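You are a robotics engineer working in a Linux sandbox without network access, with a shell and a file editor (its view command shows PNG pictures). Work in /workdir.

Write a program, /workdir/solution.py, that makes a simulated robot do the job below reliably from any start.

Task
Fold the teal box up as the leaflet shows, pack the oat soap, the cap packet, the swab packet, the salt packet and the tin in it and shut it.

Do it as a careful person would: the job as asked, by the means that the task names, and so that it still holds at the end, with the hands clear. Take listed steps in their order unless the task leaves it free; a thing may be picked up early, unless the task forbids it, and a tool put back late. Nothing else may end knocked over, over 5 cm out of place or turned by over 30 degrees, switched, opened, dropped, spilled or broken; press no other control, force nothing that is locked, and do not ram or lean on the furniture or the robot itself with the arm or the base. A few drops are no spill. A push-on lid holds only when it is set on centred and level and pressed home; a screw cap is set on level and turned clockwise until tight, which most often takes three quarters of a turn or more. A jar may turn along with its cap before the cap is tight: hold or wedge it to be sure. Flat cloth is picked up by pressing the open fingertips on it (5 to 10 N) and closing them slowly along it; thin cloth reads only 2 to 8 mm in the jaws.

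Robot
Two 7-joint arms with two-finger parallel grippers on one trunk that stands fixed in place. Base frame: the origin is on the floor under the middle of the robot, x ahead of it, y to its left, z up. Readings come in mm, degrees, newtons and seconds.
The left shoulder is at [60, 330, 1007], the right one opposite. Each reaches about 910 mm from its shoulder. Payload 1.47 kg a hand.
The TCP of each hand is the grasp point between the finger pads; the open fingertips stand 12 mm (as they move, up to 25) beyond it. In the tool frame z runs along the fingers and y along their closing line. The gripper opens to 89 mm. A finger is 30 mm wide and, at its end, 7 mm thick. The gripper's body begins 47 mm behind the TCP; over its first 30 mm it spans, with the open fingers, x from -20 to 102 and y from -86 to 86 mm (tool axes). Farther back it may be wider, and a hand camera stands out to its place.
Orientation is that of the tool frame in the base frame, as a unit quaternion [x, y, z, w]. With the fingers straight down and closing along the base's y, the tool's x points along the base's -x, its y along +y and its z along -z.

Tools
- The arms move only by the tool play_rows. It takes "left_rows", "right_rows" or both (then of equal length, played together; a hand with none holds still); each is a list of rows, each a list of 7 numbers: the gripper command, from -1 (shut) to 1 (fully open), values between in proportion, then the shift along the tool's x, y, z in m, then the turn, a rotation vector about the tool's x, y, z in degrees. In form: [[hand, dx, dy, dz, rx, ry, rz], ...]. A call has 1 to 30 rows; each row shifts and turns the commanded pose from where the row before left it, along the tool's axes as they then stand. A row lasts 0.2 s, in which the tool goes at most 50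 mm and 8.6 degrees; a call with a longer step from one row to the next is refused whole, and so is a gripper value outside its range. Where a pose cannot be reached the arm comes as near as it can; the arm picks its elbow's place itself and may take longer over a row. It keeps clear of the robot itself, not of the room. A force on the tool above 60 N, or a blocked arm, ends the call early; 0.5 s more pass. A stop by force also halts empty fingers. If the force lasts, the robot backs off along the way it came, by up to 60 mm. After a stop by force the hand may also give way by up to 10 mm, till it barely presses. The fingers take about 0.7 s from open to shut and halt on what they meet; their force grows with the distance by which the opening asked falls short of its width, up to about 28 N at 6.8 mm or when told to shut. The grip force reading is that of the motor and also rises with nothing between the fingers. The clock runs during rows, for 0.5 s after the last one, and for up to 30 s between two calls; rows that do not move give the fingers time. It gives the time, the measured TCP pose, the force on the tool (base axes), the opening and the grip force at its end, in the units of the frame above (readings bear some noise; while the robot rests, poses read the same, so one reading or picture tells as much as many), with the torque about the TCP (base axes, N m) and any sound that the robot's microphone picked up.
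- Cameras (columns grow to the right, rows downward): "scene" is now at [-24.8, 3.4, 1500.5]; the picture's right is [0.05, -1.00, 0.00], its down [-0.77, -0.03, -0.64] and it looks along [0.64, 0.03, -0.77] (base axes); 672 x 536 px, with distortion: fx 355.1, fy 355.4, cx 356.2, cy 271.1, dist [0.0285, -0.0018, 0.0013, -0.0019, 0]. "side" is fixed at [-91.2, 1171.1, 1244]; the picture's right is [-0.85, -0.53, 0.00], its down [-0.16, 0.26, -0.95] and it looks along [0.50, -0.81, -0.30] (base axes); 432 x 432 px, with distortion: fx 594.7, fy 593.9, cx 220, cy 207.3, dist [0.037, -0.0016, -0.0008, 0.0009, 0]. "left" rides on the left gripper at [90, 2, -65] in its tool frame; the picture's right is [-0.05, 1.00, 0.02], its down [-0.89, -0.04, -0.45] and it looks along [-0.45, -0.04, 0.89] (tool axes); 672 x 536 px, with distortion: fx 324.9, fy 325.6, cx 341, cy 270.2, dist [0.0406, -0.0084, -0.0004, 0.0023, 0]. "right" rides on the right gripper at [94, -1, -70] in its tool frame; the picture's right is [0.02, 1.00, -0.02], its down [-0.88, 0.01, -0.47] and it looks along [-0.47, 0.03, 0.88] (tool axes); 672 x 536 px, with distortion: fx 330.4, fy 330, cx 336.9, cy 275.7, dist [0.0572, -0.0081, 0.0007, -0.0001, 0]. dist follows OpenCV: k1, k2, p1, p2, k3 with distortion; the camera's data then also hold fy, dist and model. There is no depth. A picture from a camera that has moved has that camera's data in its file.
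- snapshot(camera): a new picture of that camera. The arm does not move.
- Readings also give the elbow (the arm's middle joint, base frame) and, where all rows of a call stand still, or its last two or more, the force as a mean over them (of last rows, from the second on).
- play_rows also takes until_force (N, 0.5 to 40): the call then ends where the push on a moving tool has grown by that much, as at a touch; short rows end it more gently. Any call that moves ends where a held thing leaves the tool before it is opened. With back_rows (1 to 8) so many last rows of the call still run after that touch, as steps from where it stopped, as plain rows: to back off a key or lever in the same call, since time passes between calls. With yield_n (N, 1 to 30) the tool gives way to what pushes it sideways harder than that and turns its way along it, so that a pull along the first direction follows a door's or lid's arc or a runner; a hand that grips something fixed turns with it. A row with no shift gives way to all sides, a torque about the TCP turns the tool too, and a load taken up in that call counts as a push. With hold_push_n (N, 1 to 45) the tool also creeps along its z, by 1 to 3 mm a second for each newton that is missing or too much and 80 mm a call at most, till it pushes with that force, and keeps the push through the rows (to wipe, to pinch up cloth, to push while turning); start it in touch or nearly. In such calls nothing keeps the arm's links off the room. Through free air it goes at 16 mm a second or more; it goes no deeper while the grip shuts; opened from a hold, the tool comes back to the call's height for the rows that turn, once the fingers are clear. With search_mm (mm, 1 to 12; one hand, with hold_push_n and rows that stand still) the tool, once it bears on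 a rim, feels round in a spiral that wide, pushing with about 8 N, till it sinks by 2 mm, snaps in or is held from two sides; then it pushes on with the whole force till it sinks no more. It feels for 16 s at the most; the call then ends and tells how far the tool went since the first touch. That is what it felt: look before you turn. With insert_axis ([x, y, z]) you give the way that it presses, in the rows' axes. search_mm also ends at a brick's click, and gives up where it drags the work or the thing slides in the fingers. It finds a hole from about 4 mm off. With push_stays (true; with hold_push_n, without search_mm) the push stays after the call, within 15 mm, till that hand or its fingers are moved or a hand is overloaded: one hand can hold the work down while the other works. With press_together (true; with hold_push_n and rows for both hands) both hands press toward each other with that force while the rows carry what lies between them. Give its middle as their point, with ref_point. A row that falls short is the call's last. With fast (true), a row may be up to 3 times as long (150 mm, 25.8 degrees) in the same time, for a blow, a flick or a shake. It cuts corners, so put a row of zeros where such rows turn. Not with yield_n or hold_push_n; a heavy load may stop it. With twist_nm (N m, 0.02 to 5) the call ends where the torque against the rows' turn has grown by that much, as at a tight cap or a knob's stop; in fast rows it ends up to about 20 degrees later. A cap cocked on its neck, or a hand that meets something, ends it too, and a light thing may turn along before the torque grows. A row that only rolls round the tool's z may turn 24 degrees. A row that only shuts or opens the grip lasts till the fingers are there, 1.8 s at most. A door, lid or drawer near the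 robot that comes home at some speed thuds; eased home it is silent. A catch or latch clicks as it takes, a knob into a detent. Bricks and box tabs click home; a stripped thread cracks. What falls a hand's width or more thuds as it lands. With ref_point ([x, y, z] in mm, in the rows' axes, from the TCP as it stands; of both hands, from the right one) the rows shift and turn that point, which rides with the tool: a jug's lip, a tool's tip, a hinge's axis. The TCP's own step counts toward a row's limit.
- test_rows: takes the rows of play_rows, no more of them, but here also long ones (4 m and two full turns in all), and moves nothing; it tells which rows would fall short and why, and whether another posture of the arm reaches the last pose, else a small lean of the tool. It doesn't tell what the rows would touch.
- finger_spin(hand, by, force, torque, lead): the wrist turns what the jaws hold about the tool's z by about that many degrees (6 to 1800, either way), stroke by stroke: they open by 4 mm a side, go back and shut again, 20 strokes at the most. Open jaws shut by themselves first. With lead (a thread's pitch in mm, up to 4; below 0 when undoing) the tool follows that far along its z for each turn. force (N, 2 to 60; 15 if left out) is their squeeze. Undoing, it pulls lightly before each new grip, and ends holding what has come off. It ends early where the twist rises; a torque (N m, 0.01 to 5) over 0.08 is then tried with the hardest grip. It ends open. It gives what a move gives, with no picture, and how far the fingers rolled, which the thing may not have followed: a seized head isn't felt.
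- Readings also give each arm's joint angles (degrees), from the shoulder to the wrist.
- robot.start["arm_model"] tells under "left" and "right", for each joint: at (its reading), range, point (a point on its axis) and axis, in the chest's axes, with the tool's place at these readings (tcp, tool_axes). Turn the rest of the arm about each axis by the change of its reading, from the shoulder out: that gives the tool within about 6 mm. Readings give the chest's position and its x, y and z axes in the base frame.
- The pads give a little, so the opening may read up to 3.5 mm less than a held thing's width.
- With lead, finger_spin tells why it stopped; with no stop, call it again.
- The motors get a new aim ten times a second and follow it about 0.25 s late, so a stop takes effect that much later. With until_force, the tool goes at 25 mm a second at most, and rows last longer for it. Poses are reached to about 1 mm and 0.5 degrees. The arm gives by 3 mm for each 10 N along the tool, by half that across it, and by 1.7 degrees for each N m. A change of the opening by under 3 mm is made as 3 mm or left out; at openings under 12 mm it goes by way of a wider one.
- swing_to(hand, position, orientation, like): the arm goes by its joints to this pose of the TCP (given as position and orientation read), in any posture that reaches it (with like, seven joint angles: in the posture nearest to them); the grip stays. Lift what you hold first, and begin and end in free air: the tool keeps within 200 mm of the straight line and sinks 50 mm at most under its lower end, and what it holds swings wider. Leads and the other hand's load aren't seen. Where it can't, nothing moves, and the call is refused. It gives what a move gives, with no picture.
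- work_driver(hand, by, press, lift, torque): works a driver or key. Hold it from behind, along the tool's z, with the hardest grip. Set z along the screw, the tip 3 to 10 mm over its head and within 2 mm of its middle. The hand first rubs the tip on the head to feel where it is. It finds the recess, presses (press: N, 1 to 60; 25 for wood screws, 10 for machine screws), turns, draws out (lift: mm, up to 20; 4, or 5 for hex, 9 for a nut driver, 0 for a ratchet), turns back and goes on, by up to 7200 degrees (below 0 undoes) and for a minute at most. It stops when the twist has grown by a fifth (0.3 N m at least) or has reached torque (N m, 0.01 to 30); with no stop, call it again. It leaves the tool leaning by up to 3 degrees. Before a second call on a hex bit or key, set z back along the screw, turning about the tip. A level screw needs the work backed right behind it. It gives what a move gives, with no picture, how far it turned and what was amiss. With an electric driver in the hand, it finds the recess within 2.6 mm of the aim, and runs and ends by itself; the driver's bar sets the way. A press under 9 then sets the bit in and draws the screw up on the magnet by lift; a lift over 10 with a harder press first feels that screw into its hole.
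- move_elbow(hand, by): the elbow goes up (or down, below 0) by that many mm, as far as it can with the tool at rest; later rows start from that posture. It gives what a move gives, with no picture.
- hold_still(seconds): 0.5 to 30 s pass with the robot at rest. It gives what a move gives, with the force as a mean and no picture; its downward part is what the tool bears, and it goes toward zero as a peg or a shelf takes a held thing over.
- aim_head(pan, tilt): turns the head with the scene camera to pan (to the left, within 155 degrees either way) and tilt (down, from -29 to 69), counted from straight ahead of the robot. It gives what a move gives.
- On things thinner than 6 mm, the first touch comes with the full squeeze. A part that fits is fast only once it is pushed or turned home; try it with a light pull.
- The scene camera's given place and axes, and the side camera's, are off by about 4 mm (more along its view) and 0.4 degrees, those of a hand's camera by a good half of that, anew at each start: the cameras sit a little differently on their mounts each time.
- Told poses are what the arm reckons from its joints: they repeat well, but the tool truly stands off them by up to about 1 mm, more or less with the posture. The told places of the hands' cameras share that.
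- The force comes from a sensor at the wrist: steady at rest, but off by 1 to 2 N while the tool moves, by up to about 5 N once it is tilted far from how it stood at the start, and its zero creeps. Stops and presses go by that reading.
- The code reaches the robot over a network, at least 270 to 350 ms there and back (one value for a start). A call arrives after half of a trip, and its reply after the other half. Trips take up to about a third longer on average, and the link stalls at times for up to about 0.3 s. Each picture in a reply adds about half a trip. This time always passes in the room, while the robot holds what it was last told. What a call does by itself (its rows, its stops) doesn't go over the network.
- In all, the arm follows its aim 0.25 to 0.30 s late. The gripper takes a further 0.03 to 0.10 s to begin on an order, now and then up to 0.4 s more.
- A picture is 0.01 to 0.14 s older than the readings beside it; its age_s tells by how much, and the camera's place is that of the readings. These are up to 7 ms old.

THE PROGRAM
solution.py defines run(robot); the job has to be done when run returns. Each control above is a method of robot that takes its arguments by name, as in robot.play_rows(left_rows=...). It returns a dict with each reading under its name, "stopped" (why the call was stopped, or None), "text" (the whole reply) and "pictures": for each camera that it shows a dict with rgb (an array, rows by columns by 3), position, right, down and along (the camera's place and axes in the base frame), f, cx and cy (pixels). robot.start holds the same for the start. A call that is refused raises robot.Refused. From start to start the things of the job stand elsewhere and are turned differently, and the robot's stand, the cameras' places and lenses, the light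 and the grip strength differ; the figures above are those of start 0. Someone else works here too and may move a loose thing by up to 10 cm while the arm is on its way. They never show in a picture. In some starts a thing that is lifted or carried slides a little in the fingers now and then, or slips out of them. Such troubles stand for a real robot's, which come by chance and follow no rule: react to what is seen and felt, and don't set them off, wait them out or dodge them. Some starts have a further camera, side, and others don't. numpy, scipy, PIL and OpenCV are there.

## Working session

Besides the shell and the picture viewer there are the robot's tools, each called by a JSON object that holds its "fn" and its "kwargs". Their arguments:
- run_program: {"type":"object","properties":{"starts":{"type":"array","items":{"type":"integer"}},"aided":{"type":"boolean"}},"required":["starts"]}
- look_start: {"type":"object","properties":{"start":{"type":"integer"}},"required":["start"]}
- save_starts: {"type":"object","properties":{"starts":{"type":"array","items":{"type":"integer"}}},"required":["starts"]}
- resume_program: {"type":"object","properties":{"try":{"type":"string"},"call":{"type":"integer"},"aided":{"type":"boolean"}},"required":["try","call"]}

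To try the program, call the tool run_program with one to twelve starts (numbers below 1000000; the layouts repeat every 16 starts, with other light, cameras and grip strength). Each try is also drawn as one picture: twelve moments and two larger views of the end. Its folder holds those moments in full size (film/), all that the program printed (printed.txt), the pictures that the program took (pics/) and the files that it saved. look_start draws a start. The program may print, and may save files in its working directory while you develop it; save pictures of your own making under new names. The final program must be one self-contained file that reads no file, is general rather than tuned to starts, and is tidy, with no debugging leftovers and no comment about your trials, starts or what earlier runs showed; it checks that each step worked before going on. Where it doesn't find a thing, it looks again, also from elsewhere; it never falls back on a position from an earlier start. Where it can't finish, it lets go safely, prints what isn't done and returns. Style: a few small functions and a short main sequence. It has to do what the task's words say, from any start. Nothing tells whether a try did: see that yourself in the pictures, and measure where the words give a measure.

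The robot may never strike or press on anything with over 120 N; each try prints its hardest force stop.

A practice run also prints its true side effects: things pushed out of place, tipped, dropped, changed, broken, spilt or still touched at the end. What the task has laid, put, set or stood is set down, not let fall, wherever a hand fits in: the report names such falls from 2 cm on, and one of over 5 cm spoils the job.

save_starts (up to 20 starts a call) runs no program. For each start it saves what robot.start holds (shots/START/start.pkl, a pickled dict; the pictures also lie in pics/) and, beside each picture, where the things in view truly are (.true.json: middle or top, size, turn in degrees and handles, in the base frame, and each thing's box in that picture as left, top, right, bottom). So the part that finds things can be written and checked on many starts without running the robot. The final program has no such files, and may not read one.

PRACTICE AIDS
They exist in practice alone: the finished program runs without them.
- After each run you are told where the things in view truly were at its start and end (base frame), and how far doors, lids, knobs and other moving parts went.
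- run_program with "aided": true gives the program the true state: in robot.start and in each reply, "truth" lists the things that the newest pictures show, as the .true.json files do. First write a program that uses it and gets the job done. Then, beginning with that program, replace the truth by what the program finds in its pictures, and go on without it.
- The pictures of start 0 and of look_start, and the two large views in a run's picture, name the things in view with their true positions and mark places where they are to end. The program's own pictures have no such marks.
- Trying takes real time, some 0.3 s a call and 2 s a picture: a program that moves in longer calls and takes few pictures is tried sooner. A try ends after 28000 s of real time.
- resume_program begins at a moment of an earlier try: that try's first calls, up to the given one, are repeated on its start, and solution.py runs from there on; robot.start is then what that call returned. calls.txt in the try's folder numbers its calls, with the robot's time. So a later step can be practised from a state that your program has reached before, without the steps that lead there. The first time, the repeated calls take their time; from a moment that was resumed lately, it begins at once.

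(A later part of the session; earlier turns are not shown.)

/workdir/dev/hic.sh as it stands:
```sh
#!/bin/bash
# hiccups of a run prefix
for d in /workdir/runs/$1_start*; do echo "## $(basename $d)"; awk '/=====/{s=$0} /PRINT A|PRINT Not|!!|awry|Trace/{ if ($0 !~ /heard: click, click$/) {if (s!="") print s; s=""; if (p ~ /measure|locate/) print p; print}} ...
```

{"fn": "run_program", "kwargs": {"starts": [407,408,409,410,411,412,413,414], "aided": true}}

```text
start 407: the program ran to its end; ended at 1116 s after 557 calls; force stops 1, the hardest at 60 N; side effects: none; picture: runs/090_start407/film.png
truly, at the start (base frame, mm): teal box middle [589.0, 94.0, 738.0], turned -5.0 degrees; oat soap middle [426.0, 431.0, 747.0], turned 139.0 degrees; teal box inside top [589.0, 95.0, 739.0], turned -5.0 degrees; cap packet middle [753.0, 486.0, 746.0], turned 140.0 degrees; swab packet middle [857.0, -94.0, 745.0], turned 34.0 degrees; salt packet middle [691.0, -251.0, 747.0], turned -17.0 degrees; tin middle [517.0, -165.0, 747.0], turned -168.0 degrees; teal box left front ear middle [469.0, -11.0, 738.0], turned to -0.0 degrees (shut 90.0, open 0.0); teal box inner wall middle [574.0, -78.0, 738.0], turned to -0.0 degrees (shut 90.0, open 0.0); teal box wall top middle [577.0, -49.0, 738.0], turned to -0.0 degrees (shut 90.0, open 0.0); teal box front wall middle [579.0, -20.0, 738.0], turned to -0.0 degrees (shut 90.0, open 0.0); teal box left back ear middle [488.0, 216.0, 738.0], turned to 0.0 degrees (shut 90.0, open 0.0); teal box left side middle [478.0, 103.0, 738.0], turned to -0.0 degrees (shut 90.0, open 0.0); teal box left lid wing middle [506.0, 330.0, 738.0], turned to 0.0 degrees (shut 90.0, open 0.0); teal box back wall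 middle [598.0, 208.0, 738.0], turned to -0.0 degrees (shut 90.0, open 0.0); teal box right front ear middle [689.0, -29.0, 738.0], turned to -0.0 degrees (shut 90.0, open 0.0)
truly, at the end (base frame, mm): teal box middle [479.0, -119.0, 738.0], turned 3.0 degrees; oat soap middle [398.0, 504.0, 747.0], turned 138.0 degrees; teal box inside top [479.0, -118.0, 739.0], turned 3.0 degrees; cap packet middle [577.0, 539.0, 746.0], turned 141.0 degrees; swab packet middle [857.0, -94.0, 745.0], turned 34.0 degrees; salt packet middle [666.0, -427.0, 747.0], turned -18.0 degrees; tin middle [540.0, -437.0, 747.0], turned -169.0 degrees
truly, parts that move: teal box left front ear turns from 90 (shut) to 0 (open) degrees: -0 at the start, -26 to 172 on the way, 103 at the end; teal box inner wall turns from 90 (shut) to 0 (open) degrees: -0 at the start, -0 to 66.4 on the way, 16.3 at the end; teal box wall top turns from 90 (shut) to 0 (open) degrees: -0 at the start, -0.2 to 22.8 on the way, 12 at the end; teal box front wall turns from 90 (shut) to 0 (open) degrees: -0 at the start, -0 to 172 on the way, 107.5 at the end; teal box left back ear turns from 90 (shut) to 0 (open) degrees: 0 at the start, -25.9 to 161.6 on the way, 93.2 at the end; teal box left side turns from 90 (shut) to 0 (open) degrees: -0 at the start, -0 to 148.5 on the way, 1.9 at the end; teal box left lid wing turns from 90 (shut) to 0 (open) degrees: 0 at the start, 0 to 0 on the way, 0 at the end; teal box back wall turns from 90 (shut) to 0 (open) degrees: -0 at the start, -0 to 0.1 on the way, -0 at the end
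A step went wrong: stopped in row 1 (right hand): the force on the tool passed its limit at 60 N (the readings are from after the stop); the commanded pose is now the measured one.
A step went wrong: the box is not as expected.
A step went wrong: the box is not as expected.
A step went wrong: the box does not follow the hand.
A step went wrong: the box does not follow the hand.
Not done: crease the wall top, roll over the inner wall, fold up the far wing, fold up the near wing, fold up the flap, touch up the far wing, touch up the near wing, swing up the back wall, pack the cap packet, pack the tin, pack the swab packet, pack the oat soap, pack the salt packet, check on the cap packet, check on the tin, check on the swab packet, check on the oat soap, check on the salt packet, look over the box, shut the lid

start 408: the program ran to its end; ended at 1416 s after 697 calls; force stops 0; side effects: none; picture: runs/090_start408/film.png
truly, at the start (base frame, mm): teal box middle [576.0, -74.0, 738.0], turned 16.0 degrees; oat soap middle [600.0, -467.0, 747.0], turned -50.0 degrees; teal box inside top [576.0, -73.0, 739.0], turned 16.0 degrees; cap packet middle [456.0, -390.0, 746.0], turned -156.0 degrees; swab packet middle [830.0, 393.0, 746.0], turned 108.0 degrees; salt packet middle [698.0, -293.0, 747.0], turned 106.0 degrees; tin middle [624.0, 461.0, 747.0], turned -101.0 degrees; teal box lid middle [514.0, 142.0, 738.0], turned to 0.0 degrees (shut 90.0, open 0.0); teal box right lid wing middle [611.0, 173.0, 738.0], turned to 0.0 degrees (shut 90.0, open 0.0); teal box lid flap middle [485.0, 244.0, 738.0], turned to 0.0 degrees (shut 90.0, open 0.0); teal box left front ear middle [501.0, -214.0, 738.0], turned to -0.0 degrees (shut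 90.0, open 0.0); teal box left lid wing middle [416.0, 118.0, 738.0], turned to 0.0 degrees (shut 90.0, open 0.0); teal box back wall middle [545.0, 36.0, 738.0], turned to -0.0 degrees (shut 90.0, open 0.0); teal box right back ear middle [651.0, 65.0, 738.0], turned to 0.0 degrees (shut 90.0, open 0.0); teal box inner wall middle [623.0, -240.0, 738.0], turned to -0.0 degrees (shut 90.0, open 0.0); teal box wall top middle [615.0, -212.0, 738.0], turned to -0.0 degrees (shut 90.0, open 0.0)
truly, at the end (base frame, mm): teal box middle [472.0, -123.0, 738.0], turned -2.0 degrees; oat soap middle [425.0, -148.0, 749.0], turned -92.0 degrees; teal box inside top [472.0, -122.0, 739.0], turned -2.0 degrees; cap packet middle [441.0, -70.0, 748.0], turned 177.0 degrees; swab packet middle [469.0, -151.0, 748.0], turned 88.0 degrees; salt packet middle [513.0, -152.0, 749.0], turned 87.0 degrees; tin middle [508.0, -73.0, 749.0], turned 155.0 degrees
truly, parts that move: teal box lid turns from 90 (shut) to 0 (open) degrees: 0 at the start, -1.4 to 94.1 on the way, 94.1 at the end; teal box right lid wing turns from 90 (shut) to 0 (open) degrees: 0 at the start, 0 to 162.7 on the way, 95.1 at the end; teal box lid flap turns from 90 (shut) to 0 (open) degrees: 0 at the start, 0 to 104.7 on the way, 85.9 at the end; teal box left front ear turns from 90 (shut) to 0 (open) degrees: -0 at the start, -42.5 to 158.3 on the way, 89.6 at the end; teal box left lid wing turns from 90 (shut) to 0 (open) degrees: 0 at the start, 0 to 163.3 on the way, 95.6 at the end; teal box back wall turns from 90 (shut) to 0 (open) degrees: -0 at the start, -0.2 to 90.5 on the way, 88 at the end; teal box right back ear turns from 90 (shut) to 0 (open) degrees: 0 at the start, -33.6 to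 158.9 on the way, 89.5 at the end; teal box inner wall turns from 90 (shut) to 0 (open) degrees: -0 at the start, -0 to 105.2 on the way, 92 at the end
A step went wrong: the fingers met something on their way.
The box is folded, packed and shut.

start 409: the program ran to its end; ended at 1518 s after 699 calls; force stops 0; side effects: none; picture: runs/090_start409/film.png
truly, at the start (base frame, mm): teal box middle [449.0, -39.0, 751.0], turned -33.0 degrees; oat soap middle [455.0, 338.0, 760.0], turned -133.0 degrees; teal box inside top [450.0, -38.0, 752.0], turned -33.0 degrees; cap packet middle [406.0, -273.0, 759.0], turned 86.0 degrees; swab packet middle [621.0, -317.0, 759.0], turned -74.0 degrees; salt packet middle [375.0, 253.0, 760.0], turned 125.0 degrees; tin middle [541.0, -389.0, 759.0], turned 123.0 degrees; teal box left back ear middle [419.0, 116.0, 751.0], turned to 0.0 degrees (shut 90.0, open 0.0); teal box left lid wing middle [490.0, 208.0, 751.0], turned to 0.0 degrees (shut 90.0, open 0.0); teal box wall top middle [371.0, -159.0, 751.0], turned to -0.0 degrees (shut 90.0, open 0.0); teal box right front ear middle [479.0, -195.0, 751.0], turned to -0.0 degrees (shut 90.0, open 0.0); teal box inner wall middle [355.0, -183.0, 751.0], turned to -0.0 degrees (shut 90.0, open 0.0); teal box front wall middle [387.0, -135.0, 751.0], turned to -0.0 degrees (shut 90.0, open 0.0); teal box back wall middle [512.0, 56.0, 751.0], turned to -0.0 degrees (shut 90.0, open 0.0); teal box lid middle [573.0, 149.0, 751.0], turned to 0.0 degrees (shut 90.0, open 0.0); teal box left side middle [357.0, 22.0, 751.0], turned to -0.0 degrees (shut 90.0, open 0.0)
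truly, at the end (base frame, mm): teal box middle [415.0, -135.0, 751.0], turned 0.0 degrees; oat soap middle [366.0, -162.0, 762.0], turned 90.0 degrees; teal box inside top [415.0, -133.0, 752.0], turned 0.0 degrees; cap packet middle [380.0, -82.0, 761.0], turned 89.0 degrees; swab packet middle [413.0, -164.0, 761.0], turned -90.0 degrees; salt packet middle [460.0, -163.0, 762.0], turned 90.0 degrees; tin middle [450.0, -86.0, 761.0], turned 63.0 degrees; teal box wall top middle [415.0, -220.0, 805.0], turned to 86.8 degrees (shut 90.0, open 0.0)
truly, parts that move: teal box left back ear turns from 90 (shut) to 0 (open) degrees: 0 at the start, -30.4 to 158.3 on the way, 89.5 at the end; teal box left lid wing turns from 90 (shut) to 0 (open) degrees: 0 at the start, -0.1 to 164.4 on the way, 95.4 at the end; teal box wall top turns from 90 (shut) to 0 (open) degrees: -0 at the start, -0.3 to 89.1 on the way, 86.8 at the end; teal box right front ear turns from 90 (shut) to 0 (open) degrees: -0 at the start, -40.5 to 156.6 on the way, 89.6 at the end; teal box inner wall turns from 90 (shut) to 0 (open) degrees: -0 at the start, -0 to 114.2 on the way, 92.4 at the end; teal box front wall turns from 90 (shut) to 0 (open) degrees: -0 at the start, -0 to 90.8 on the way, 89.5 at the end; teal box back wall turns from 90 (shut) to 0 (open) degrees: -0 at the start, -0.6 to 90.5 on the way, 87.9 at the end; teal box lid turns from 90 (shut) to 0 (open) degrees: 0 at the start, -1.4 to 94.2 on the way, 94.2 at the end
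The box is folded, packed and shut.

start 410: the program ran to its end; ended at 832 s after 469 calls; force stops 0; side effects: none; picture: runs/090_start410/film.png
truly, at the start (base frame, mm): teal box middle [622.0, -184.0, 745.0], turned 43.0 degrees; oat soap middle [512.0, -521.0, 754.0], turned 0.0 degrees; teal box inside top [621.0, -183.0, 746.0], turned 43.0 degrees; cap packet middle [481.0, -383.0, 753.0], turned -131.0 degrees; swab packet middle [717.0, 244.0, 754.0], turned -178.0 degrees; salt packet middle [537.0, -452.0, 755.0], turned -37.0 degrees; tin middle [617.0, 216.0, 754.0], turned 167.0 degrees; teal box lid middle [469.0, -19.0, 745.0], turned to -0.0 degrees (shut 90.0, open 0.0); teal box lid flap middle [397.0, 59.0, 745.0], turned to -0.0 degrees (shut 90.0, open 0.0); teal box right lid wing middle [541.0, 53.0, 745.0], turned to 0.0 degrees (shut 90.0, open 0.0); teal box left lid wing middle [392.0, -85.0, 745.0], turned to 0.0 degrees (shut 90.0, open 0.0); teal box left side middle [541.0, -259.0, 745.0], turned to -0.0 degrees (shut 90.0, open 0.0); teal box back wall middle [544.0, -100.0, 745.0], turned to -0.0 degrees (shut 90.0, open 0.0); teal box left back ear middle [464.0, -175.0, 745.0], turned to 0.0 degrees (shut 90.0, open 0.0); teal box right back ear middle [626.0, -26.0, 745.0], turned to 0.0 degrees (shut 90.0, open 0.0); teal box left front ear middle [619.0, -342.0, 745.0], turned to -0.0 degrees (shut 90.0, open 0.0)
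truly, at the end (base frame, mm): teal box middle [623.0, -183.0, 745.0], turned 43.0 degrees; oat soap middle [512.0, -521.0, 754.0], turned 0.0 degrees; teal box inside top [622.0, -182.0, 746.0], turned 43.0 degrees; cap packet middle [642.0, -511.0, 753.0], turned -130.0 degrees; swab packet middle [717.0, 244.0, 754.0], turned -178.0 degrees; salt packet middle [537.0, -452.0, 755.0], turned -37.0 degrees; tin middle [644.0, 344.0, 754.0], turned 167.0 degrees
truly, parts that move: teal box lid turns from 90 (shut) to 0 (open) degrees: -0 at the start, -0 to -0 on the way, -0 at the end; teal box lid flap turns from 90 (shut) to 0 (open) degrees: -0 at the start, -0 to -0 on the way, -0 at the end; teal box right lid wing turns from 90 (shut) to 0 (open) degrees: 0 at the start, 0 to 0 on the way, 0 at the end; teal box left lid wing turns from 90 (shut) to 0 (open) degrees: 0 at the start, 0 to 0 on the way, -0 at the end; teal box left side turns from 90 (shut) to 0 (open) degrees: -0 at the start, -0 to -0 on the way, 0 at the end; teal box back wall turns from 90 (shut) to 0 (open) degrees: -0 at the start, -0 to -0 on the way, 0 at the end; teal box left back ear turns from 90 (shut) to 0 (open) degrees: 0 at the start, 0 to 0 on the way, 0 at the end; teal box right back ear turns from 90 (shut) to 0 (open) degrees: 0 at the start, 0 to 0 on the way, 0 at the end
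A step went wrong: the jaws missed the tin.
A step went wrong: the tin is nowhere to be seen.
A step went wrong: the tin is nowhere to be seen.
A step went wrong: the tin is nowhere to be seen.
A step went wrong: the tin is nowhere to be seen.
Not done: clear away the tin, clear away the swab packet, clear away the oat soap, clear away the salt packet, look over the box, fold up the near side, draw near the near side, fold up the far side, fold in the near front ear, fold in the far front ear, fold in the near back ear, fold in the far back ear, square up the far side, square up the near side, wedge up the inner wall, crease the wall top, roll over the inner wall, fold up the far wing, fold up the near wing, fold up the flap, touch up the far wing, touch up the near wing, swing up the back wall, pack the cap packet, pack the tin, pack the swab packet, pack the oat soap, pack the salt packet, check on the cap packet, check on the tin, check on the swab packet, check on the oat soap, check on the salt packet, look over the box, shut the lid

start 411: the program ran to its end; ended at 1521 s after 738 calls; force stops 0; side effects: guest cap was dropped, not set down; cap packet was let fall 5 cm into its place; picture: runs/090_start411/film.png
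truly, at the start (base frame, mm): teal box middle [623.0, -165.0, 747.0], turned -11.0 degrees; oat soap middle [715.0, -483.0, 757.0], turned 41.0 degrees; teal box inside top [623.0, -164.0, 748.0], turned -11.0 degrees; cap packet middle [649.0, 335.0, 755.0], turned 110.0 degrees; swab packet middle [434.0, -415.0, 755.0], turned 84.0 degrees; salt packet middle [518.0, 259.0, 756.0], turned -10.0 degrees; tin middle [492.0, -392.0, 755.0], turned 41.0 degrees; teal box left front ear middle [493.0, -255.0, 747.0], turned to -0.0 degrees (shut 90.0, open 0.0); teal box inner wall middle [589.0, -334.0, 747.0], turned to -0.0 degrees (shut 90.0, open 0.0); teal box wall top middle [595.0, -306.0, 747.0], turned to -0.0 degrees (shut 90.0, open 0.0); teal box front wall middle [601.0, -277.0, 747.0], turned to -0.0 degrees (shut 90.0, open 0.0); teal box left side middle [515.0, -143.0, 747.0], turned to -0.0 degrees (shut 90.0, open 0.0); teal box left lid wing middle [569.0, 79.0, 747.0], turned to 0.0 degrees (shut 90.0, open 0.0); teal box left back ear middle [537.0, -32.0, 747.0], turned to 0.0 degrees (shut 90.0, open 0.0); teal box right front ear middle [709.0, -298.0, 747.0], turned to -0.0 degrees (shut 90.0, open 0.0); teal box right side middle [732.0, -187.0, 747.0], turned to -0.0 degrees (shut 90.0, open 0.0)
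truly, at the end (base frame, mm): teal box middle [533.0, -116.0, 747.0], turned -5.0 degrees; oat soap middle [483.0, -139.0, 759.0], turned 85.0 degrees; teal box inside top [533.0, -115.0, 748.0], turned -5.0 degrees; cap packet middle [497.0, -54.0, 757.0], turned -94.0 degrees; swab packet middle [528.0, -145.0, 757.0], turned 85.0 degrees; salt packet middle [575.0, -144.0, 758.0], turned -95.0 degrees; tin middle [574.0, -67.0, 757.0], turned -28.0 degrees
truly, parts that move: teal box left front ear turns from 90 (shut) to 0 (open) degrees: -0 at the start, -49.1 to 160.8 on the way, 89.6 at the end; teal box inner wall turns from 90 (shut) to 0 (open) degrees: -0 at the start, -0 to 100.4 on the way, 91 at the end; teal box wall top turns from 90 (shut) to 0 (open) degrees: -0 at the start, -0.2 to 99.3 on the way, 88.2 at the end; teal box front wall turns from 90 (shut) to 0 (open) degrees: -0 at the start, -0 to 90.8 on the way, 89.5 at the end; teal box left side turns from 90 (shut) to 0 (open) degrees: -0 at the start, -0 to 154.9 on the way, 91.4 at the end; teal box left lid wing turns from 90 (shut) to 0 (open) degrees: 0 at the start, 0 to 163.3 on the way, 95.6 at the end; teal box left back ear turns from 90 (shut) to 0 (open) degrees: 0 at the start, -49 to 168.9 on the way, 90.1 at the end; teal box right front ear turns from 90 (shut) to 0 (open) degrees: -0 at the start, -28.5 to 156.8 on the way, 89.6 at the end
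A step went wrong: the near side sprang back too far.
A step went wrong: the cap packet has moved.
The box is folded, packed and shut.

start 412: the program ran to its end; ended at 1724 s after 871 calls; force stops 0; side effects: none; picture: runs/090_start412/film.png
truly, at the start (base frame, mm): teal box middle [436.0, -2.0, 747.0], turned 2.0 degrees; oat soap middle [665.0, -271.0, 756.0], turned 60.0 degrees; teal box inside top [436.0, -1.0, 748.0], turned 2.0 degrees; cap packet middle [547.0, 392.0, 755.0], turned 48.0 degrees; swab packet middle [532.0, -316.0, 755.0], turned 29.0 degrees; salt packet middle [751.0, -38.0, 755.0], turned 144.0 degrees; tin middle [474.0, 375.0, 755.0], turned 161.0 degrees; teal box lid middle [430.0, 222.0, 747.0], turned to 0.0 degrees (shut 90.0, open 0.0); teal box right lid wing middle [531.0, 229.0, 747.0], turned to 0.0 degrees (shut 90.0, open 0.0); teal box lid flap middle [427.0, 329.0, 747.0], turned to 0.0 degrees (shut 90.0, open 0.0); teal box back wall middle [433.0, 112.0, 747.0], turned to -0.0 degrees (shut 90.0, open 0.0); teal box left lid wing middle [328.0, 224.0, 747.0], turned to 0.0 degrees (shut 90.0, open 0.0); teal box right back ear middle [543.0, 114.0, 747.0], turned to 0.0 degrees (shut 90.0, open 0.0); teal box left back ear middle [323.0, 108.0, 747.0], turned to 0.0 degrees (shut 90.0, open 0.0); teal box left front ear middle [329.0, -119.0, 747.0], turned to -0.0 degrees (shut 90.0, open 0.0); teal box front wall middle [439.0, -116.0, 747.0], turned to -0.0 degrees (shut 90.0, open 0.0)
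truly, at the end (base frame, mm): teal box middle [439.0, -121.0, 747.0], turned 3.0 degrees; oat soap middle [394.0, -150.0, 758.0], turned 93.0 degrees; teal box inside top [439.0, -120.0, 748.0], turned 3.0 degrees; cap packet middle [400.0, -70.0, 757.0], turned -87.0 degrees; swab packet middle [441.0, -151.0, 757.0], turned -88.0 degrees; salt packet middle [486.0, -145.0, 757.0], turned 93.0 degrees; tin middle [472.0, -68.0, 757.0], turned 11.0 degrees
truly, parts that move: teal box lid turns from 90 (shut) to 0 (open) degrees: 0 at the start, -1.4 to 91.9 on the way, 91.9 at the end; teal box right lid wing turns from 90 (shut) to 0 (open) degrees: 0 at the start, 0 to 161.3 on the way, 94.2 at the end; teal box lid flap turns from 90 (shut) to 0 (open) degrees: 0 at the start, 0 to 103.6 on the way, 87.9 at the end; teal box back wall turns from 90 (shut) to 0 (open) degrees: -0 at the start, -0.2 to 90.5 on the way, 87.8 at the end; teal box left lid wing turns from 90 (shut) to 0 (open) degrees: 0 at the start, 0 to 159.2 on the way, 93.1 at the end; teal box right back ear turns from 90 (shut) to 0 (open) degrees: 0 at the start, -30.6 to 159.5 on the way, 89.5 at the end; teal box left back ear turns from 90 (shut) to 0 (open) degrees: 0 at the start, -41.3 to 159.8 on the way, 89.5 at the end; teal box left front ear turns from 90 (shut) to 0 (open) degrees: -0 at the start, -41.4 to 161.7 on the way, 89.6 at the end
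A step went wrong: the box is not as expected.
A step went wrong: stopped in row 5 (left hand): the held thing left the tool; the commanded pose is now the measured one.
A step went wrong: the jaws missed the tin.
A step went wrong: stopped in row 17 (left hand): the held thing left the tool; the commanded pose is now the measured one.
A step went wrong: stopped in row 10 (right hand): the held thing left the tool; the commanded pose is now the measured one.
The box is folded, packed and shut.

start 413: the program ran to its end; ended at 1535 s after 743 calls; force stops 0; side effects: none; picture: runs/090_start413/film.png
truly, at the start (base frame, mm): teal box middle [440.0, 8.0, 739.0], turned 14.0 degrees; oat soap middle [486.0, -340.0, 748.0], turned -137.0 degrees; teal box inside top [440.0, 9.0, 740.0], turned 14.0 degrees; cap packet middle [366.0, -318.0, 747.0], turned -11.0 degrees; swab packet middle [604.0, -259.0, 746.0], turned 96.0 degrees; salt packet middle [518.0, 385.0, 748.0], turned -41.0 degrees; tin middle [381.0, 299.0, 750.0], turned 75.0 degrees; teal box back wall middle [412.0, 119.0, 739.0], turned to -0.0 degrees (shut 90.0, open 0.0); teal box right back ear middle [519.0, 145.0, 739.0], turned to 0.0 degrees (shut 90.0, open 0.0); teal box lid middle [384.0, 226.0, 739.0], turned to -0.0 degrees (shut 90.0, open 0.0); teal box right lid wing middle [482.0, 255.0, 739.0], turned to 0.0 degrees (shut 90.0, open 0.0); teal box right side middle [548.0, 36.0, 739.0], turned to -0.0 degrees (shut 90.0, open 0.0); teal box left back ear middle [305.0, 90.0, 739.0], turned to 0.0 degrees (shut 90.0, open 0.0); teal box inner wall middle [484.0, -159.0, 739.0], turned to -0.0 degrees (shut 90.0, open 0.0); teal box left front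 ear middle [362.0, -130.0, 739.0], turned to -0.0 degrees (shut 90.0, open 0.0); teal box wall top middle [476.0, -131.0, 739.0], turned to -0.0 degrees (shut 90.0, open 0.0)
truly, at the end (base frame, mm): teal box middle [386.0, -125.0, 739.0], turned -2.0 degrees; oat soap middle [337.0, -151.0, 750.0], turned -91.0 degrees; teal box inside top [386.0, -124.0, 740.0], turned -2.0 degrees; cap packet middle [354.0, -74.0, 749.0], turned -2.0 degrees; swab packet middle [386.0, -152.0, 748.0], turned 88.0 degrees; salt packet middle [429.0, -153.0, 750.0], turned -92.0 degrees; tin middle [425.0, -74.0, 750.0], turned -113.0 degrees
truly, parts that move: teal box back wall turns from 90 (shut) to 0 (open) degrees: -0 at the start, -0.2 to 90.5 on the way, 87.9 at the end; teal box right back ear turns from 90 (shut) to 0 (open) degrees: 0 at the start, -36.8 to 158.2 on the way, 89.5 at the end; teal box lid turns from 90 (shut) to 0 (open) degrees: -0 at the start, -1.4 to 94.1 on the way, 94.1 at the end; teal box right lid wing turns from 90 (shut) to 0 (open) degrees: 0 at the start, 0 to 162.2 on the way, 94.9 at the end; teal box right side turns from 90 (shut) to 0 (open) degrees: -0 at the start, -0 to 152.3 on the way, 89.8 at the end; teal box left back ear turns from 90 (shut) to 0 (open) degrees: 0 at the start, -46.3 to 155.5 on the way, 89.5 at the end; teal box inner wall turns from 90 (shut) to 0 (open) degrees: -0 at the start, -0 to 104.4 on the way, 91.3 at the end; teal box left front ear turns from 90 (shut) to 0 (open) degrees: -0 at the start, -46.4 to 157.6 on the way, 89.6 at the end
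A step went wrong: the jaws missed the cap packet.
The box is folded, packed and shut.

start 414: the program ran to its end; ended at 1661 s after 757 calls; force stops 0; side effects: none; picture: runs/090_start414/film.png
truly, at the start (base frame, mm): teal box middle [544.0, -126.0, 739.0], turned 3.0 degrees; oat soap middle [416.0, -421.0, 748.0], turned 135.0 degrees; teal box inside top [544.0, -125.0, 740.0], turned 3.0 degrees; cap packet middle [542.0, -418.0, 747.0], turned 0.0 degrees; swab packet middle [804.0, 201.0, 748.0], turned -177.0 degrees; salt packet middle [411.0, 268.0, 748.0], turned 91.0 degrees; tin middle [647.0, -289.0, 749.0], turned -101.0 degrees; teal box left front ear middle [439.0, -245.0, 739.0], turned to -0.0 degrees (shut 90.0, open 0.0); teal box left lid wing middle [432.0, 97.0, 739.0], turned to 0.0 degrees (shut 90.0, open 0.0); teal box lid middle [534.0, 98.0, 739.0], turned to 0.0 degrees (shut 90.0, open 0.0); teal box inner wall middle [552.0, -299.0, 739.0], turned to 0.0 degrees (shut 90.0, open 0.0); teal box wall top middle [551.0, -270.0, 739.0], turned to 0.0 degrees (shut 90.0, open 0.0); teal box left back ear middle [429.0, -18.0, 739.0], turned to 0.0 degrees (shut 90.0, open 0.0); teal box front wall middle [549.0, -240.0, 739.0], turned to -0.0 degrees (shut 90.0, open 0.0); teal box lid flap middle [529.0, 204.0, 739.0], turned to 0.0 degrees (shut 90.0, open 0.0); teal box back wall middle [539.0, -12.0, 739.0], turned to -0.0 degrees (shut 90.0, open 0.0)
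truly, at the end (base frame, mm): teal box middle [406.0, -117.0, 739.0], turned -7.0 degrees; oat soap middle [358.0, -137.0, 750.0], turned -96.0 degrees; teal box inside top [406.0, -116.0, 740.0], turned -7.0 degrees; cap packet middle [378.0, -62.0, 749.0], turned -7.0 degrees; swab packet middle [406.0, -143.0, 750.0], turned 84.0 degrees; salt packet middle [449.0, -148.0, 750.0], turned 84.0 degrees; tin middle [448.0, -71.0, 750.0], turned -105.0 degrees
truly, parts that move: teal box left front ear turns from 90 (shut) to 0 (open) degrees: -0 at the start, -43.6 to 159.5 on the way, 89.6 at the end; teal box left lid wing turns from 90 (shut) to 0 (open) degrees: 0 at the start, 0 to 163 on the way, 95.7 at the end; teal box lid turns from 90 (shut) to 0 (open) degrees: 0 at the start, -1.4 to 92.3 on the way, 92.3 at the end; teal box inner wall turns from 90 (shut) to 0 (open) degrees: 0 at the start, 0 to 105.2 on the way, 91 at the end; teal box wall top turns from 90 (shut) to 0 (open) degrees: 0 at the start, -0.2 to 98.7 on the way, 88.2 at the end; teal box left back ear turns from 90 (shut) to 0 (open) degrees: 0 at the start, -43.5 to 160.3 on the way, 91 at the end; teal box front wall turns from 90 (shut) to 0 (open) degrees: -0 at the start, -0 to 90.7 on the way, 89.5 at the end; teal box lid flap turns from 90 (shut) to 0 (open) degrees: 0 at the start, 0 to 103.4 on the way, 87.5 at the end
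A step went wrong: the near side sprang back too far.
The box is folded, packed and shut.
```

```bash
cd /workdir; dev/hic.sh 090 | cut -c1-230; sed -n '/fold_up near side/,$p' runs/090_start407/log.txt | cut -c1-200 | head -60
```

```text
## 090_start407
[24] ===== clear_away cap packet
[28] grasp awry 50 5 room 30 [ 0.   0.  16.2] 72
[299] ===== crease wall top
[312]   !! ['crease', 'bear'] stopped in row 1 (right hand): the force on the tool passed its limit at 60 N (the readings are from after the stop)
[312]   !! ['crease', 'bear'] stopped in row 1 (right hand): the force on the tool passed its limit at 60 N (the readings are from after the stop)
[312] PRINT stopped in row 1 (right hand): the force on the tool passed its limit at 60 N (the readings are from after the stop). | fS=12 fFE=172 fBE=88 FW=172 WT=9 IW=4 nS=12 nFE=170 nBE=93 ['crease', 'bear', 'follow', 
[340] locate 0.27 524 [0.1 0.1] 0.0 err [1.9 0.9 0.1] -0.5 0
[340] PRINT the box is not as expected. | fFE=104 FW=108 WT=12 IW=16 nFE=103 ['resume', 'look_over', 'draw_near', 'overlook', 'locate']
[372] locate 0.54 242 [ 4.6 -0.2] 1.3 err [-2.4  1.2  0.1] -1.8 0
[372] PRINT the box is not as expected. | fS=2 fBE=88 FW=108 WT=12 IW=16 nS=2 nFE=103 nBE=93 ['crease', 'pin_for_front', 'pin', 'locate']
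[462] locate 0.36 549 [-18.9   1.4] -2.2 err [2.2 1.8 0.1] -0.3 0
[462] PRINT the box does not follow the hand. | fFE=103 FW=108 WT=12 IW=16 nFE=103 ['resume', 'look_over', 'draw_near']
[550] locate 0.36 544 [-18.7   1.5] -2.1 err [2.1 1.7 0.1] -0.4 0
[550] PRINT the box does not follow the hand. | fFE=103 FW=108 WT=12 IW=16 nFE=103 ['resume', 'look_over', 'draw_near']
[550] PRINT Not done: crease the wall top, roll over the inner wall, fold up the far wing, fold up the near wing, fold up the flap, touch up the far wing, touch up the near wing, swing up the back wall, pack the cap pack
## 090_start408
[60] ===== clear_away salt packet
[70] PRINT the fingers met something on their way. |  ['clear_away', 'move_thing', 'move_thing', 'pick_up', 'feel_to']
[536] ===== pack swab packet
[542] grasp awry 74 40 room 30 [ 0.   0.  11.1] 89
## 090_start409
[328] ===== roll_over inner wall
[331]   !! ['roll_over', 'close'] stopped in row 30 (right hand): the held thing left the tool
## 090_start410
[42] ===== clear_away tin
[57] PRINT the jaws missed the tin. |  ['clear_away', 'move_thing', 'move_thing', 'pick_up']
[175] PRINT the tin is nowhere to be seen. |  ['clear_away', 'find_thing']
[195] locate 0.0 824 [-0.1 -0.1] 0.0 err [ 1.   0.1 -0.5] 0.2 0
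[268] PRINT the tin is nowhere to be seen. |  ['clear_away', 'find_thing']
[288] locate 0.0 807 [ 0.2 -0. ] -0.0 err [ 1.   0.2 -0.5] 0.3 0
[369] PRINT the tin is nowhere to be seen. |  ['clear_away', 'find_thing']
[389] locate 0.0 812 [-0. -0.] -0.0 err [ 1.1  0.1 -0.5] 0.2 0
[466] PRINT the tin is nowhere to be seen. |  ['clear_away', 'find_thing']
[466] PRINT Not done: clear away the tin, clear away the swab packet, clear away the oat soap, clear away the salt packet, look over the box, fold up the near side, draw near the near side, fold up the far side, fold in 
## 090_start411
[83] ===== fold_up near side
[113] measure near side 7.5 | nS=8
[113] PRINT the near side sprang back too far. | nS=8 ['fold_up', 'check']
[509] ===== pack cap packet
[520] PRINT the cap packet has moved. | fBE=94 BW=31 fW=95 FL=52 nBE=97 nW=96 ['pack', 'move_thing', 'move_thing', 'pick_up']
## 090_start412
[498] ===== pack cap packet
[524] locate 0.26 586 [-1.5 -0.7] 0.6 err [-0.8  0.6 -0.8] -0.4 0
[524] PRINT the box is not as expected. | fBE=91 WT=90 BW=30 fW=94 FL=48 nS=90 nBE=91 nW=93 ['pack', 'locate']
[553] ===== pack tin
[563]   !! ['move_thing', 'pick_up'] stopped in row 5 (left hand): the held thing left the tool
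[563]   !! ['move_thing', 'pick_up'] stopped in row 5 (left hand): the held thing left the tool
[567] PRINT stopped in row 5 (left hand): the held thing left the tool. | fW=94 FL=48 nW=93 ['pack', 'move_thing', 'move_thing', 'pick_up', 'follow', 'follow']
[602] PRINT the jaws missed the tin. | fW=94 FL=48 nW=93 ['pack', 'move_thing', 'move_thing', 'pick_up']
[638]   !! ['move_thing', 'carry'] stopped in row 17 (left hand): the held thing left the tool
[638]   !! ['move_thing', 'carry'] stopped in row 17 (left hand): the held thing left the tool
[641] PRINT stopped in row 17 (left hand): the held thing left the tool. | fBE=91 BW=30 fW=94 FL=48 nW=93 ['pack', 'move_thing', 'move_thing', 'carry', 'follow', 'follow']
[733] ===== pack salt packet
[737] grasp awry 56 15 room 25.9 [ 0.   0.  15.1] 78
[743]   !! ['move_thing', 'carry'] stopped in row 10 (right hand): the held thing left the tool
[743]   !! ['move_thing', 'carry'] stopped in row 10 (right hand): the held thing left the tool
[746] PRINT stopped in row 10 (right hand): the held thing left the tool. | fS=89 fFE=90 fBE=91 FW=90 WT=90 IW=90 BW=30 fW=94 nFE=90 ['pack', 'move_thing', 'move_thing', 'carry', 'follow', 'follow']
## 090_start413
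[24] ===== clear_away cap packet
[37] PRINT the jaws missed the cap packet. |  ['clear_away', 'move_thing', 'move_thing', 'pick_up']
[370] ===== roll_over inner wall
[374]   !! ['roll_over', 'close'] stopped in row 8 (right hand): the held thing left the tool
## 090_start414
[113] ===== fold_up near side
[145] measure near side 3.0 | 
[145] PRINT the near side sprang back too far. |  ['fold_up', 'check']
[590] ===== pack swab packet
[596] grasp awry 33 15 room 30 [ 0.   0.  18.1] 55
[113 t245] ===== fold_up near side
[121 t262] locate 0.0 420 [ 0.5 -0.8] 0.3 err [2.8 3.2 0.1] -0.2 0
[140 t297] locate 0.05 261 [ 0.6 -0.2] 0.4 err [5.1 3.6 0.1] 0.4 0
[147 t316] measure near side 108.0 | nS=86 nFE=-11 nBE=-11
[147 t316] ===== draw_near near side
[157 t330] locate 0.12 623 [1.8 0.4] 0.4 err [2.4 2.1 0.1] -0.0 0
[173 t365] locate 0.01 631 [-3.6  0.9] -0.2 err [3.  1.6 0.1] 0.7 0
[173 t365] ===== fold_up far side
[181 t383] locate 0.18 351 [-1.3 -0.9] 0.0 err [4.3 2.5 0.1] -0.3 0
[197 t414] locate 0.48 346 [-2.7 -0.4] -0.8 err [3.9 2.2 0.1] 0.5 0
[204 t433] measure far side 81.0 | fS=90 fFE=-26 fBE=-26 nS=84 nFE=-11 nBE=-11
[204 t433] ===== fold_in near front ear
[214 t462] measure near side 94.5 | fS=90 fFE=-26 fBE=-26 nS=83 nFE=93 nBE=-11
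[214 t462] measure near front ear 106.5 | fS=90 fFE=-26 fBE=-26 nS=83 nFE=93 nBE=-11
[214 t462] ===== fold_in far front ear
[223 t485] measure far side 79.5 | fS=90 fFE=82 fBE=-26 nS=82 nFE=93 nBE=-11
[223 t485] measure far front ear 79.5 | fS=90 fFE=82 fBE=-26 nS=82 nFE=93 nBE=-11
[223 t485] ===== fold_in near back ear
[233 t504] locate 0.0 503 [ 0.  -0.3] -0.9 err [3.8 1.6 0.1] 0.5 0
[242 t529] measure near side 78.0 | fS=90 fFE=82 nS=74 nFE=93 nBE=93
[242 t529] measure near back ear 93.0 | fS=90 fFE=82 nS=74 nFE=93 nBE=93
[242 t529] ===== fold_in far back ear
[251 t552] measure far side 81.0 | fS=82 fFE=82 fBE=88 nS=74 nFE=93 nBE=93
[251 t552] measure far back ear 82.5 | fS=82 fFE=82 fBE=88 nS=74 nFE=93 nBE=93
[251 t552] ===== square_up far side
[259 t565] measure far side 84.0 | fS=92 fFE=82 fBE=88 nS=74 nFE=93 nBE=93
[259 t565] ===== square_up near side
[267 t578] measure near side 93.0 | fS=92 fFE=82 fBE=88 nS=87 nFE=93 nBE=93
[267 t578] ===== wedge_up inner wall
[277 t596] locate 0.05 338 [-2.7 -0.2] 1.2 err [3.6 2.9 0.1] 0.3 0
[299 t642] measure front wall 45.0 | fS=85 fFE=82 fBE=88 FW=39 IW=35 nS=87 nFE=93 nBE=93
[299 t642] ===== crease wall top
[312 t686]   !! ['crease', 'bear'] stopped in row 1 (right hand): the force on the tool passed its limit at 60 N (the readings are from after the stop); the commanded pose is now the measured one
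[312 t686] PRINT A step went wrong: stopped in row 1 (right hand): the force on the tool passed its limit at 60 N (the readings are from after the stop); the commanded pose is now the measured one. | 
[330 t718] locate 0.33 415 [-6.  -0.2] -1.3 err [1.9 0.8 0.1] -0.4 0
[330 t718] measure front wall 108.0 | fFE=104 FW=108 WT=12 IW=16 nFE=103
[330 t718] measure wall top 0.0 | fFE=104 FW=108 WT=12 IW=16 nFE=103
[333 t718] locate 0.3 526 [-0.  -0.1] 0.0 err [2.  0.9 0.1] -0.4 0
[340 t728] locate 0.27 524 [0.1 0.1] 0.0 err [1.9 0.9 0.1] -0.5 0
[340 t728] PRINT A step went wrong: the box is not as expected. | fFE=104 FW=108 WT=12 IW=16 nFE=103 ['resume', 'look_over', 'draw_near', 'overlook', 'locate']
[354 t749] locate 0.27 526 [-0.1 -0.7] 0.0 err [2.  0.8 0.1] -0.5 0
[354 t749] measure front wall 108.0 | fFE=104 FW=108 WT=12 IW=16 nFE=103
[354 t749] measure wall top 0.0 | fFE=104 FW=108 WT=12 IW=16 nFE=103
[357 t749] locate 0.26 527 [ 0.1 -0. ] 0.0 err [1.9 0.8 0.1] -0.5 0
[364 t760] locate 0.27 511 [-0.3 -0.2] -0.0 err [2.2 1.  0.1] -0.4 0
[372 t776] locate 0.54 242 [ 4.6 -0.2] 1.3 err [-2.4  1.2  0.1] -1.8 0
[372 t776] PRINT A step went wrong: the box is not as expected. | fS=2 fBE=88 FW=108 WT=12 IW=16 nS=2 nFE=103 nBE=93 ['crease', 'pin_for_front', 'pin', 'locate']
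[388 t803] locate 0.27 524 [-1.3 -1.5] -0.1 err [2.2 1.7 0.1] -0.3 0
[388 t803] measure front wall 108.0 | fFE=103 FW=108 WT=12 IW=16 nFE=103
[388 t803] measure wall top 1.5 | fFE=103 FW=108 WT=12 IW=16 nFE=103
[391 t803] locate 0.27 519 [-0.1 -0.1] -0.0 err [2.3 1.7 0.1] -0.3 0
[398 t813] locate 0.27 514 [ 0.5 -0.1] 0.2 err [1.8 1.8 0.1] -0.4 0
[414 t845] locate 0.36 547 [-18.6   1.4] -2.2 err [2.  1.8 0.1] -0.3 0
[430 t877] locate 0.35 554 [-18.6   1.5] -2.1 err [2.  1.6 0.1] -0.4 0
[446 t909] locate 0.36 543 [-18.7   1.3] -2.1 err [2.1 1.8 0.1] -0.4 0
[462 t942] locate 0.36 549 [-18.9   1.4] -2.2 err [2.2 1.8 0.1] -0.3 0
[462 t942] PRINT A step went wrong: the box does not follow the hand. | fFE=103 FW=108 WT=12 IW=16 nFE=103 ['resume', 'look_over', 'draw_near']
[476 t963] locate 0.27 525 [-1.1 -1.6] 0.0 err [2.1 1.7 0.1] -0.3 0
[476 t963] measure front wall 108.0 | fFE=103 FW=108 WT=12 IW=16 nFE=103
[476 t963] measure wall top 0.0 | fFE=103 FW=108 WT=12 IW=16 nFE=103
```

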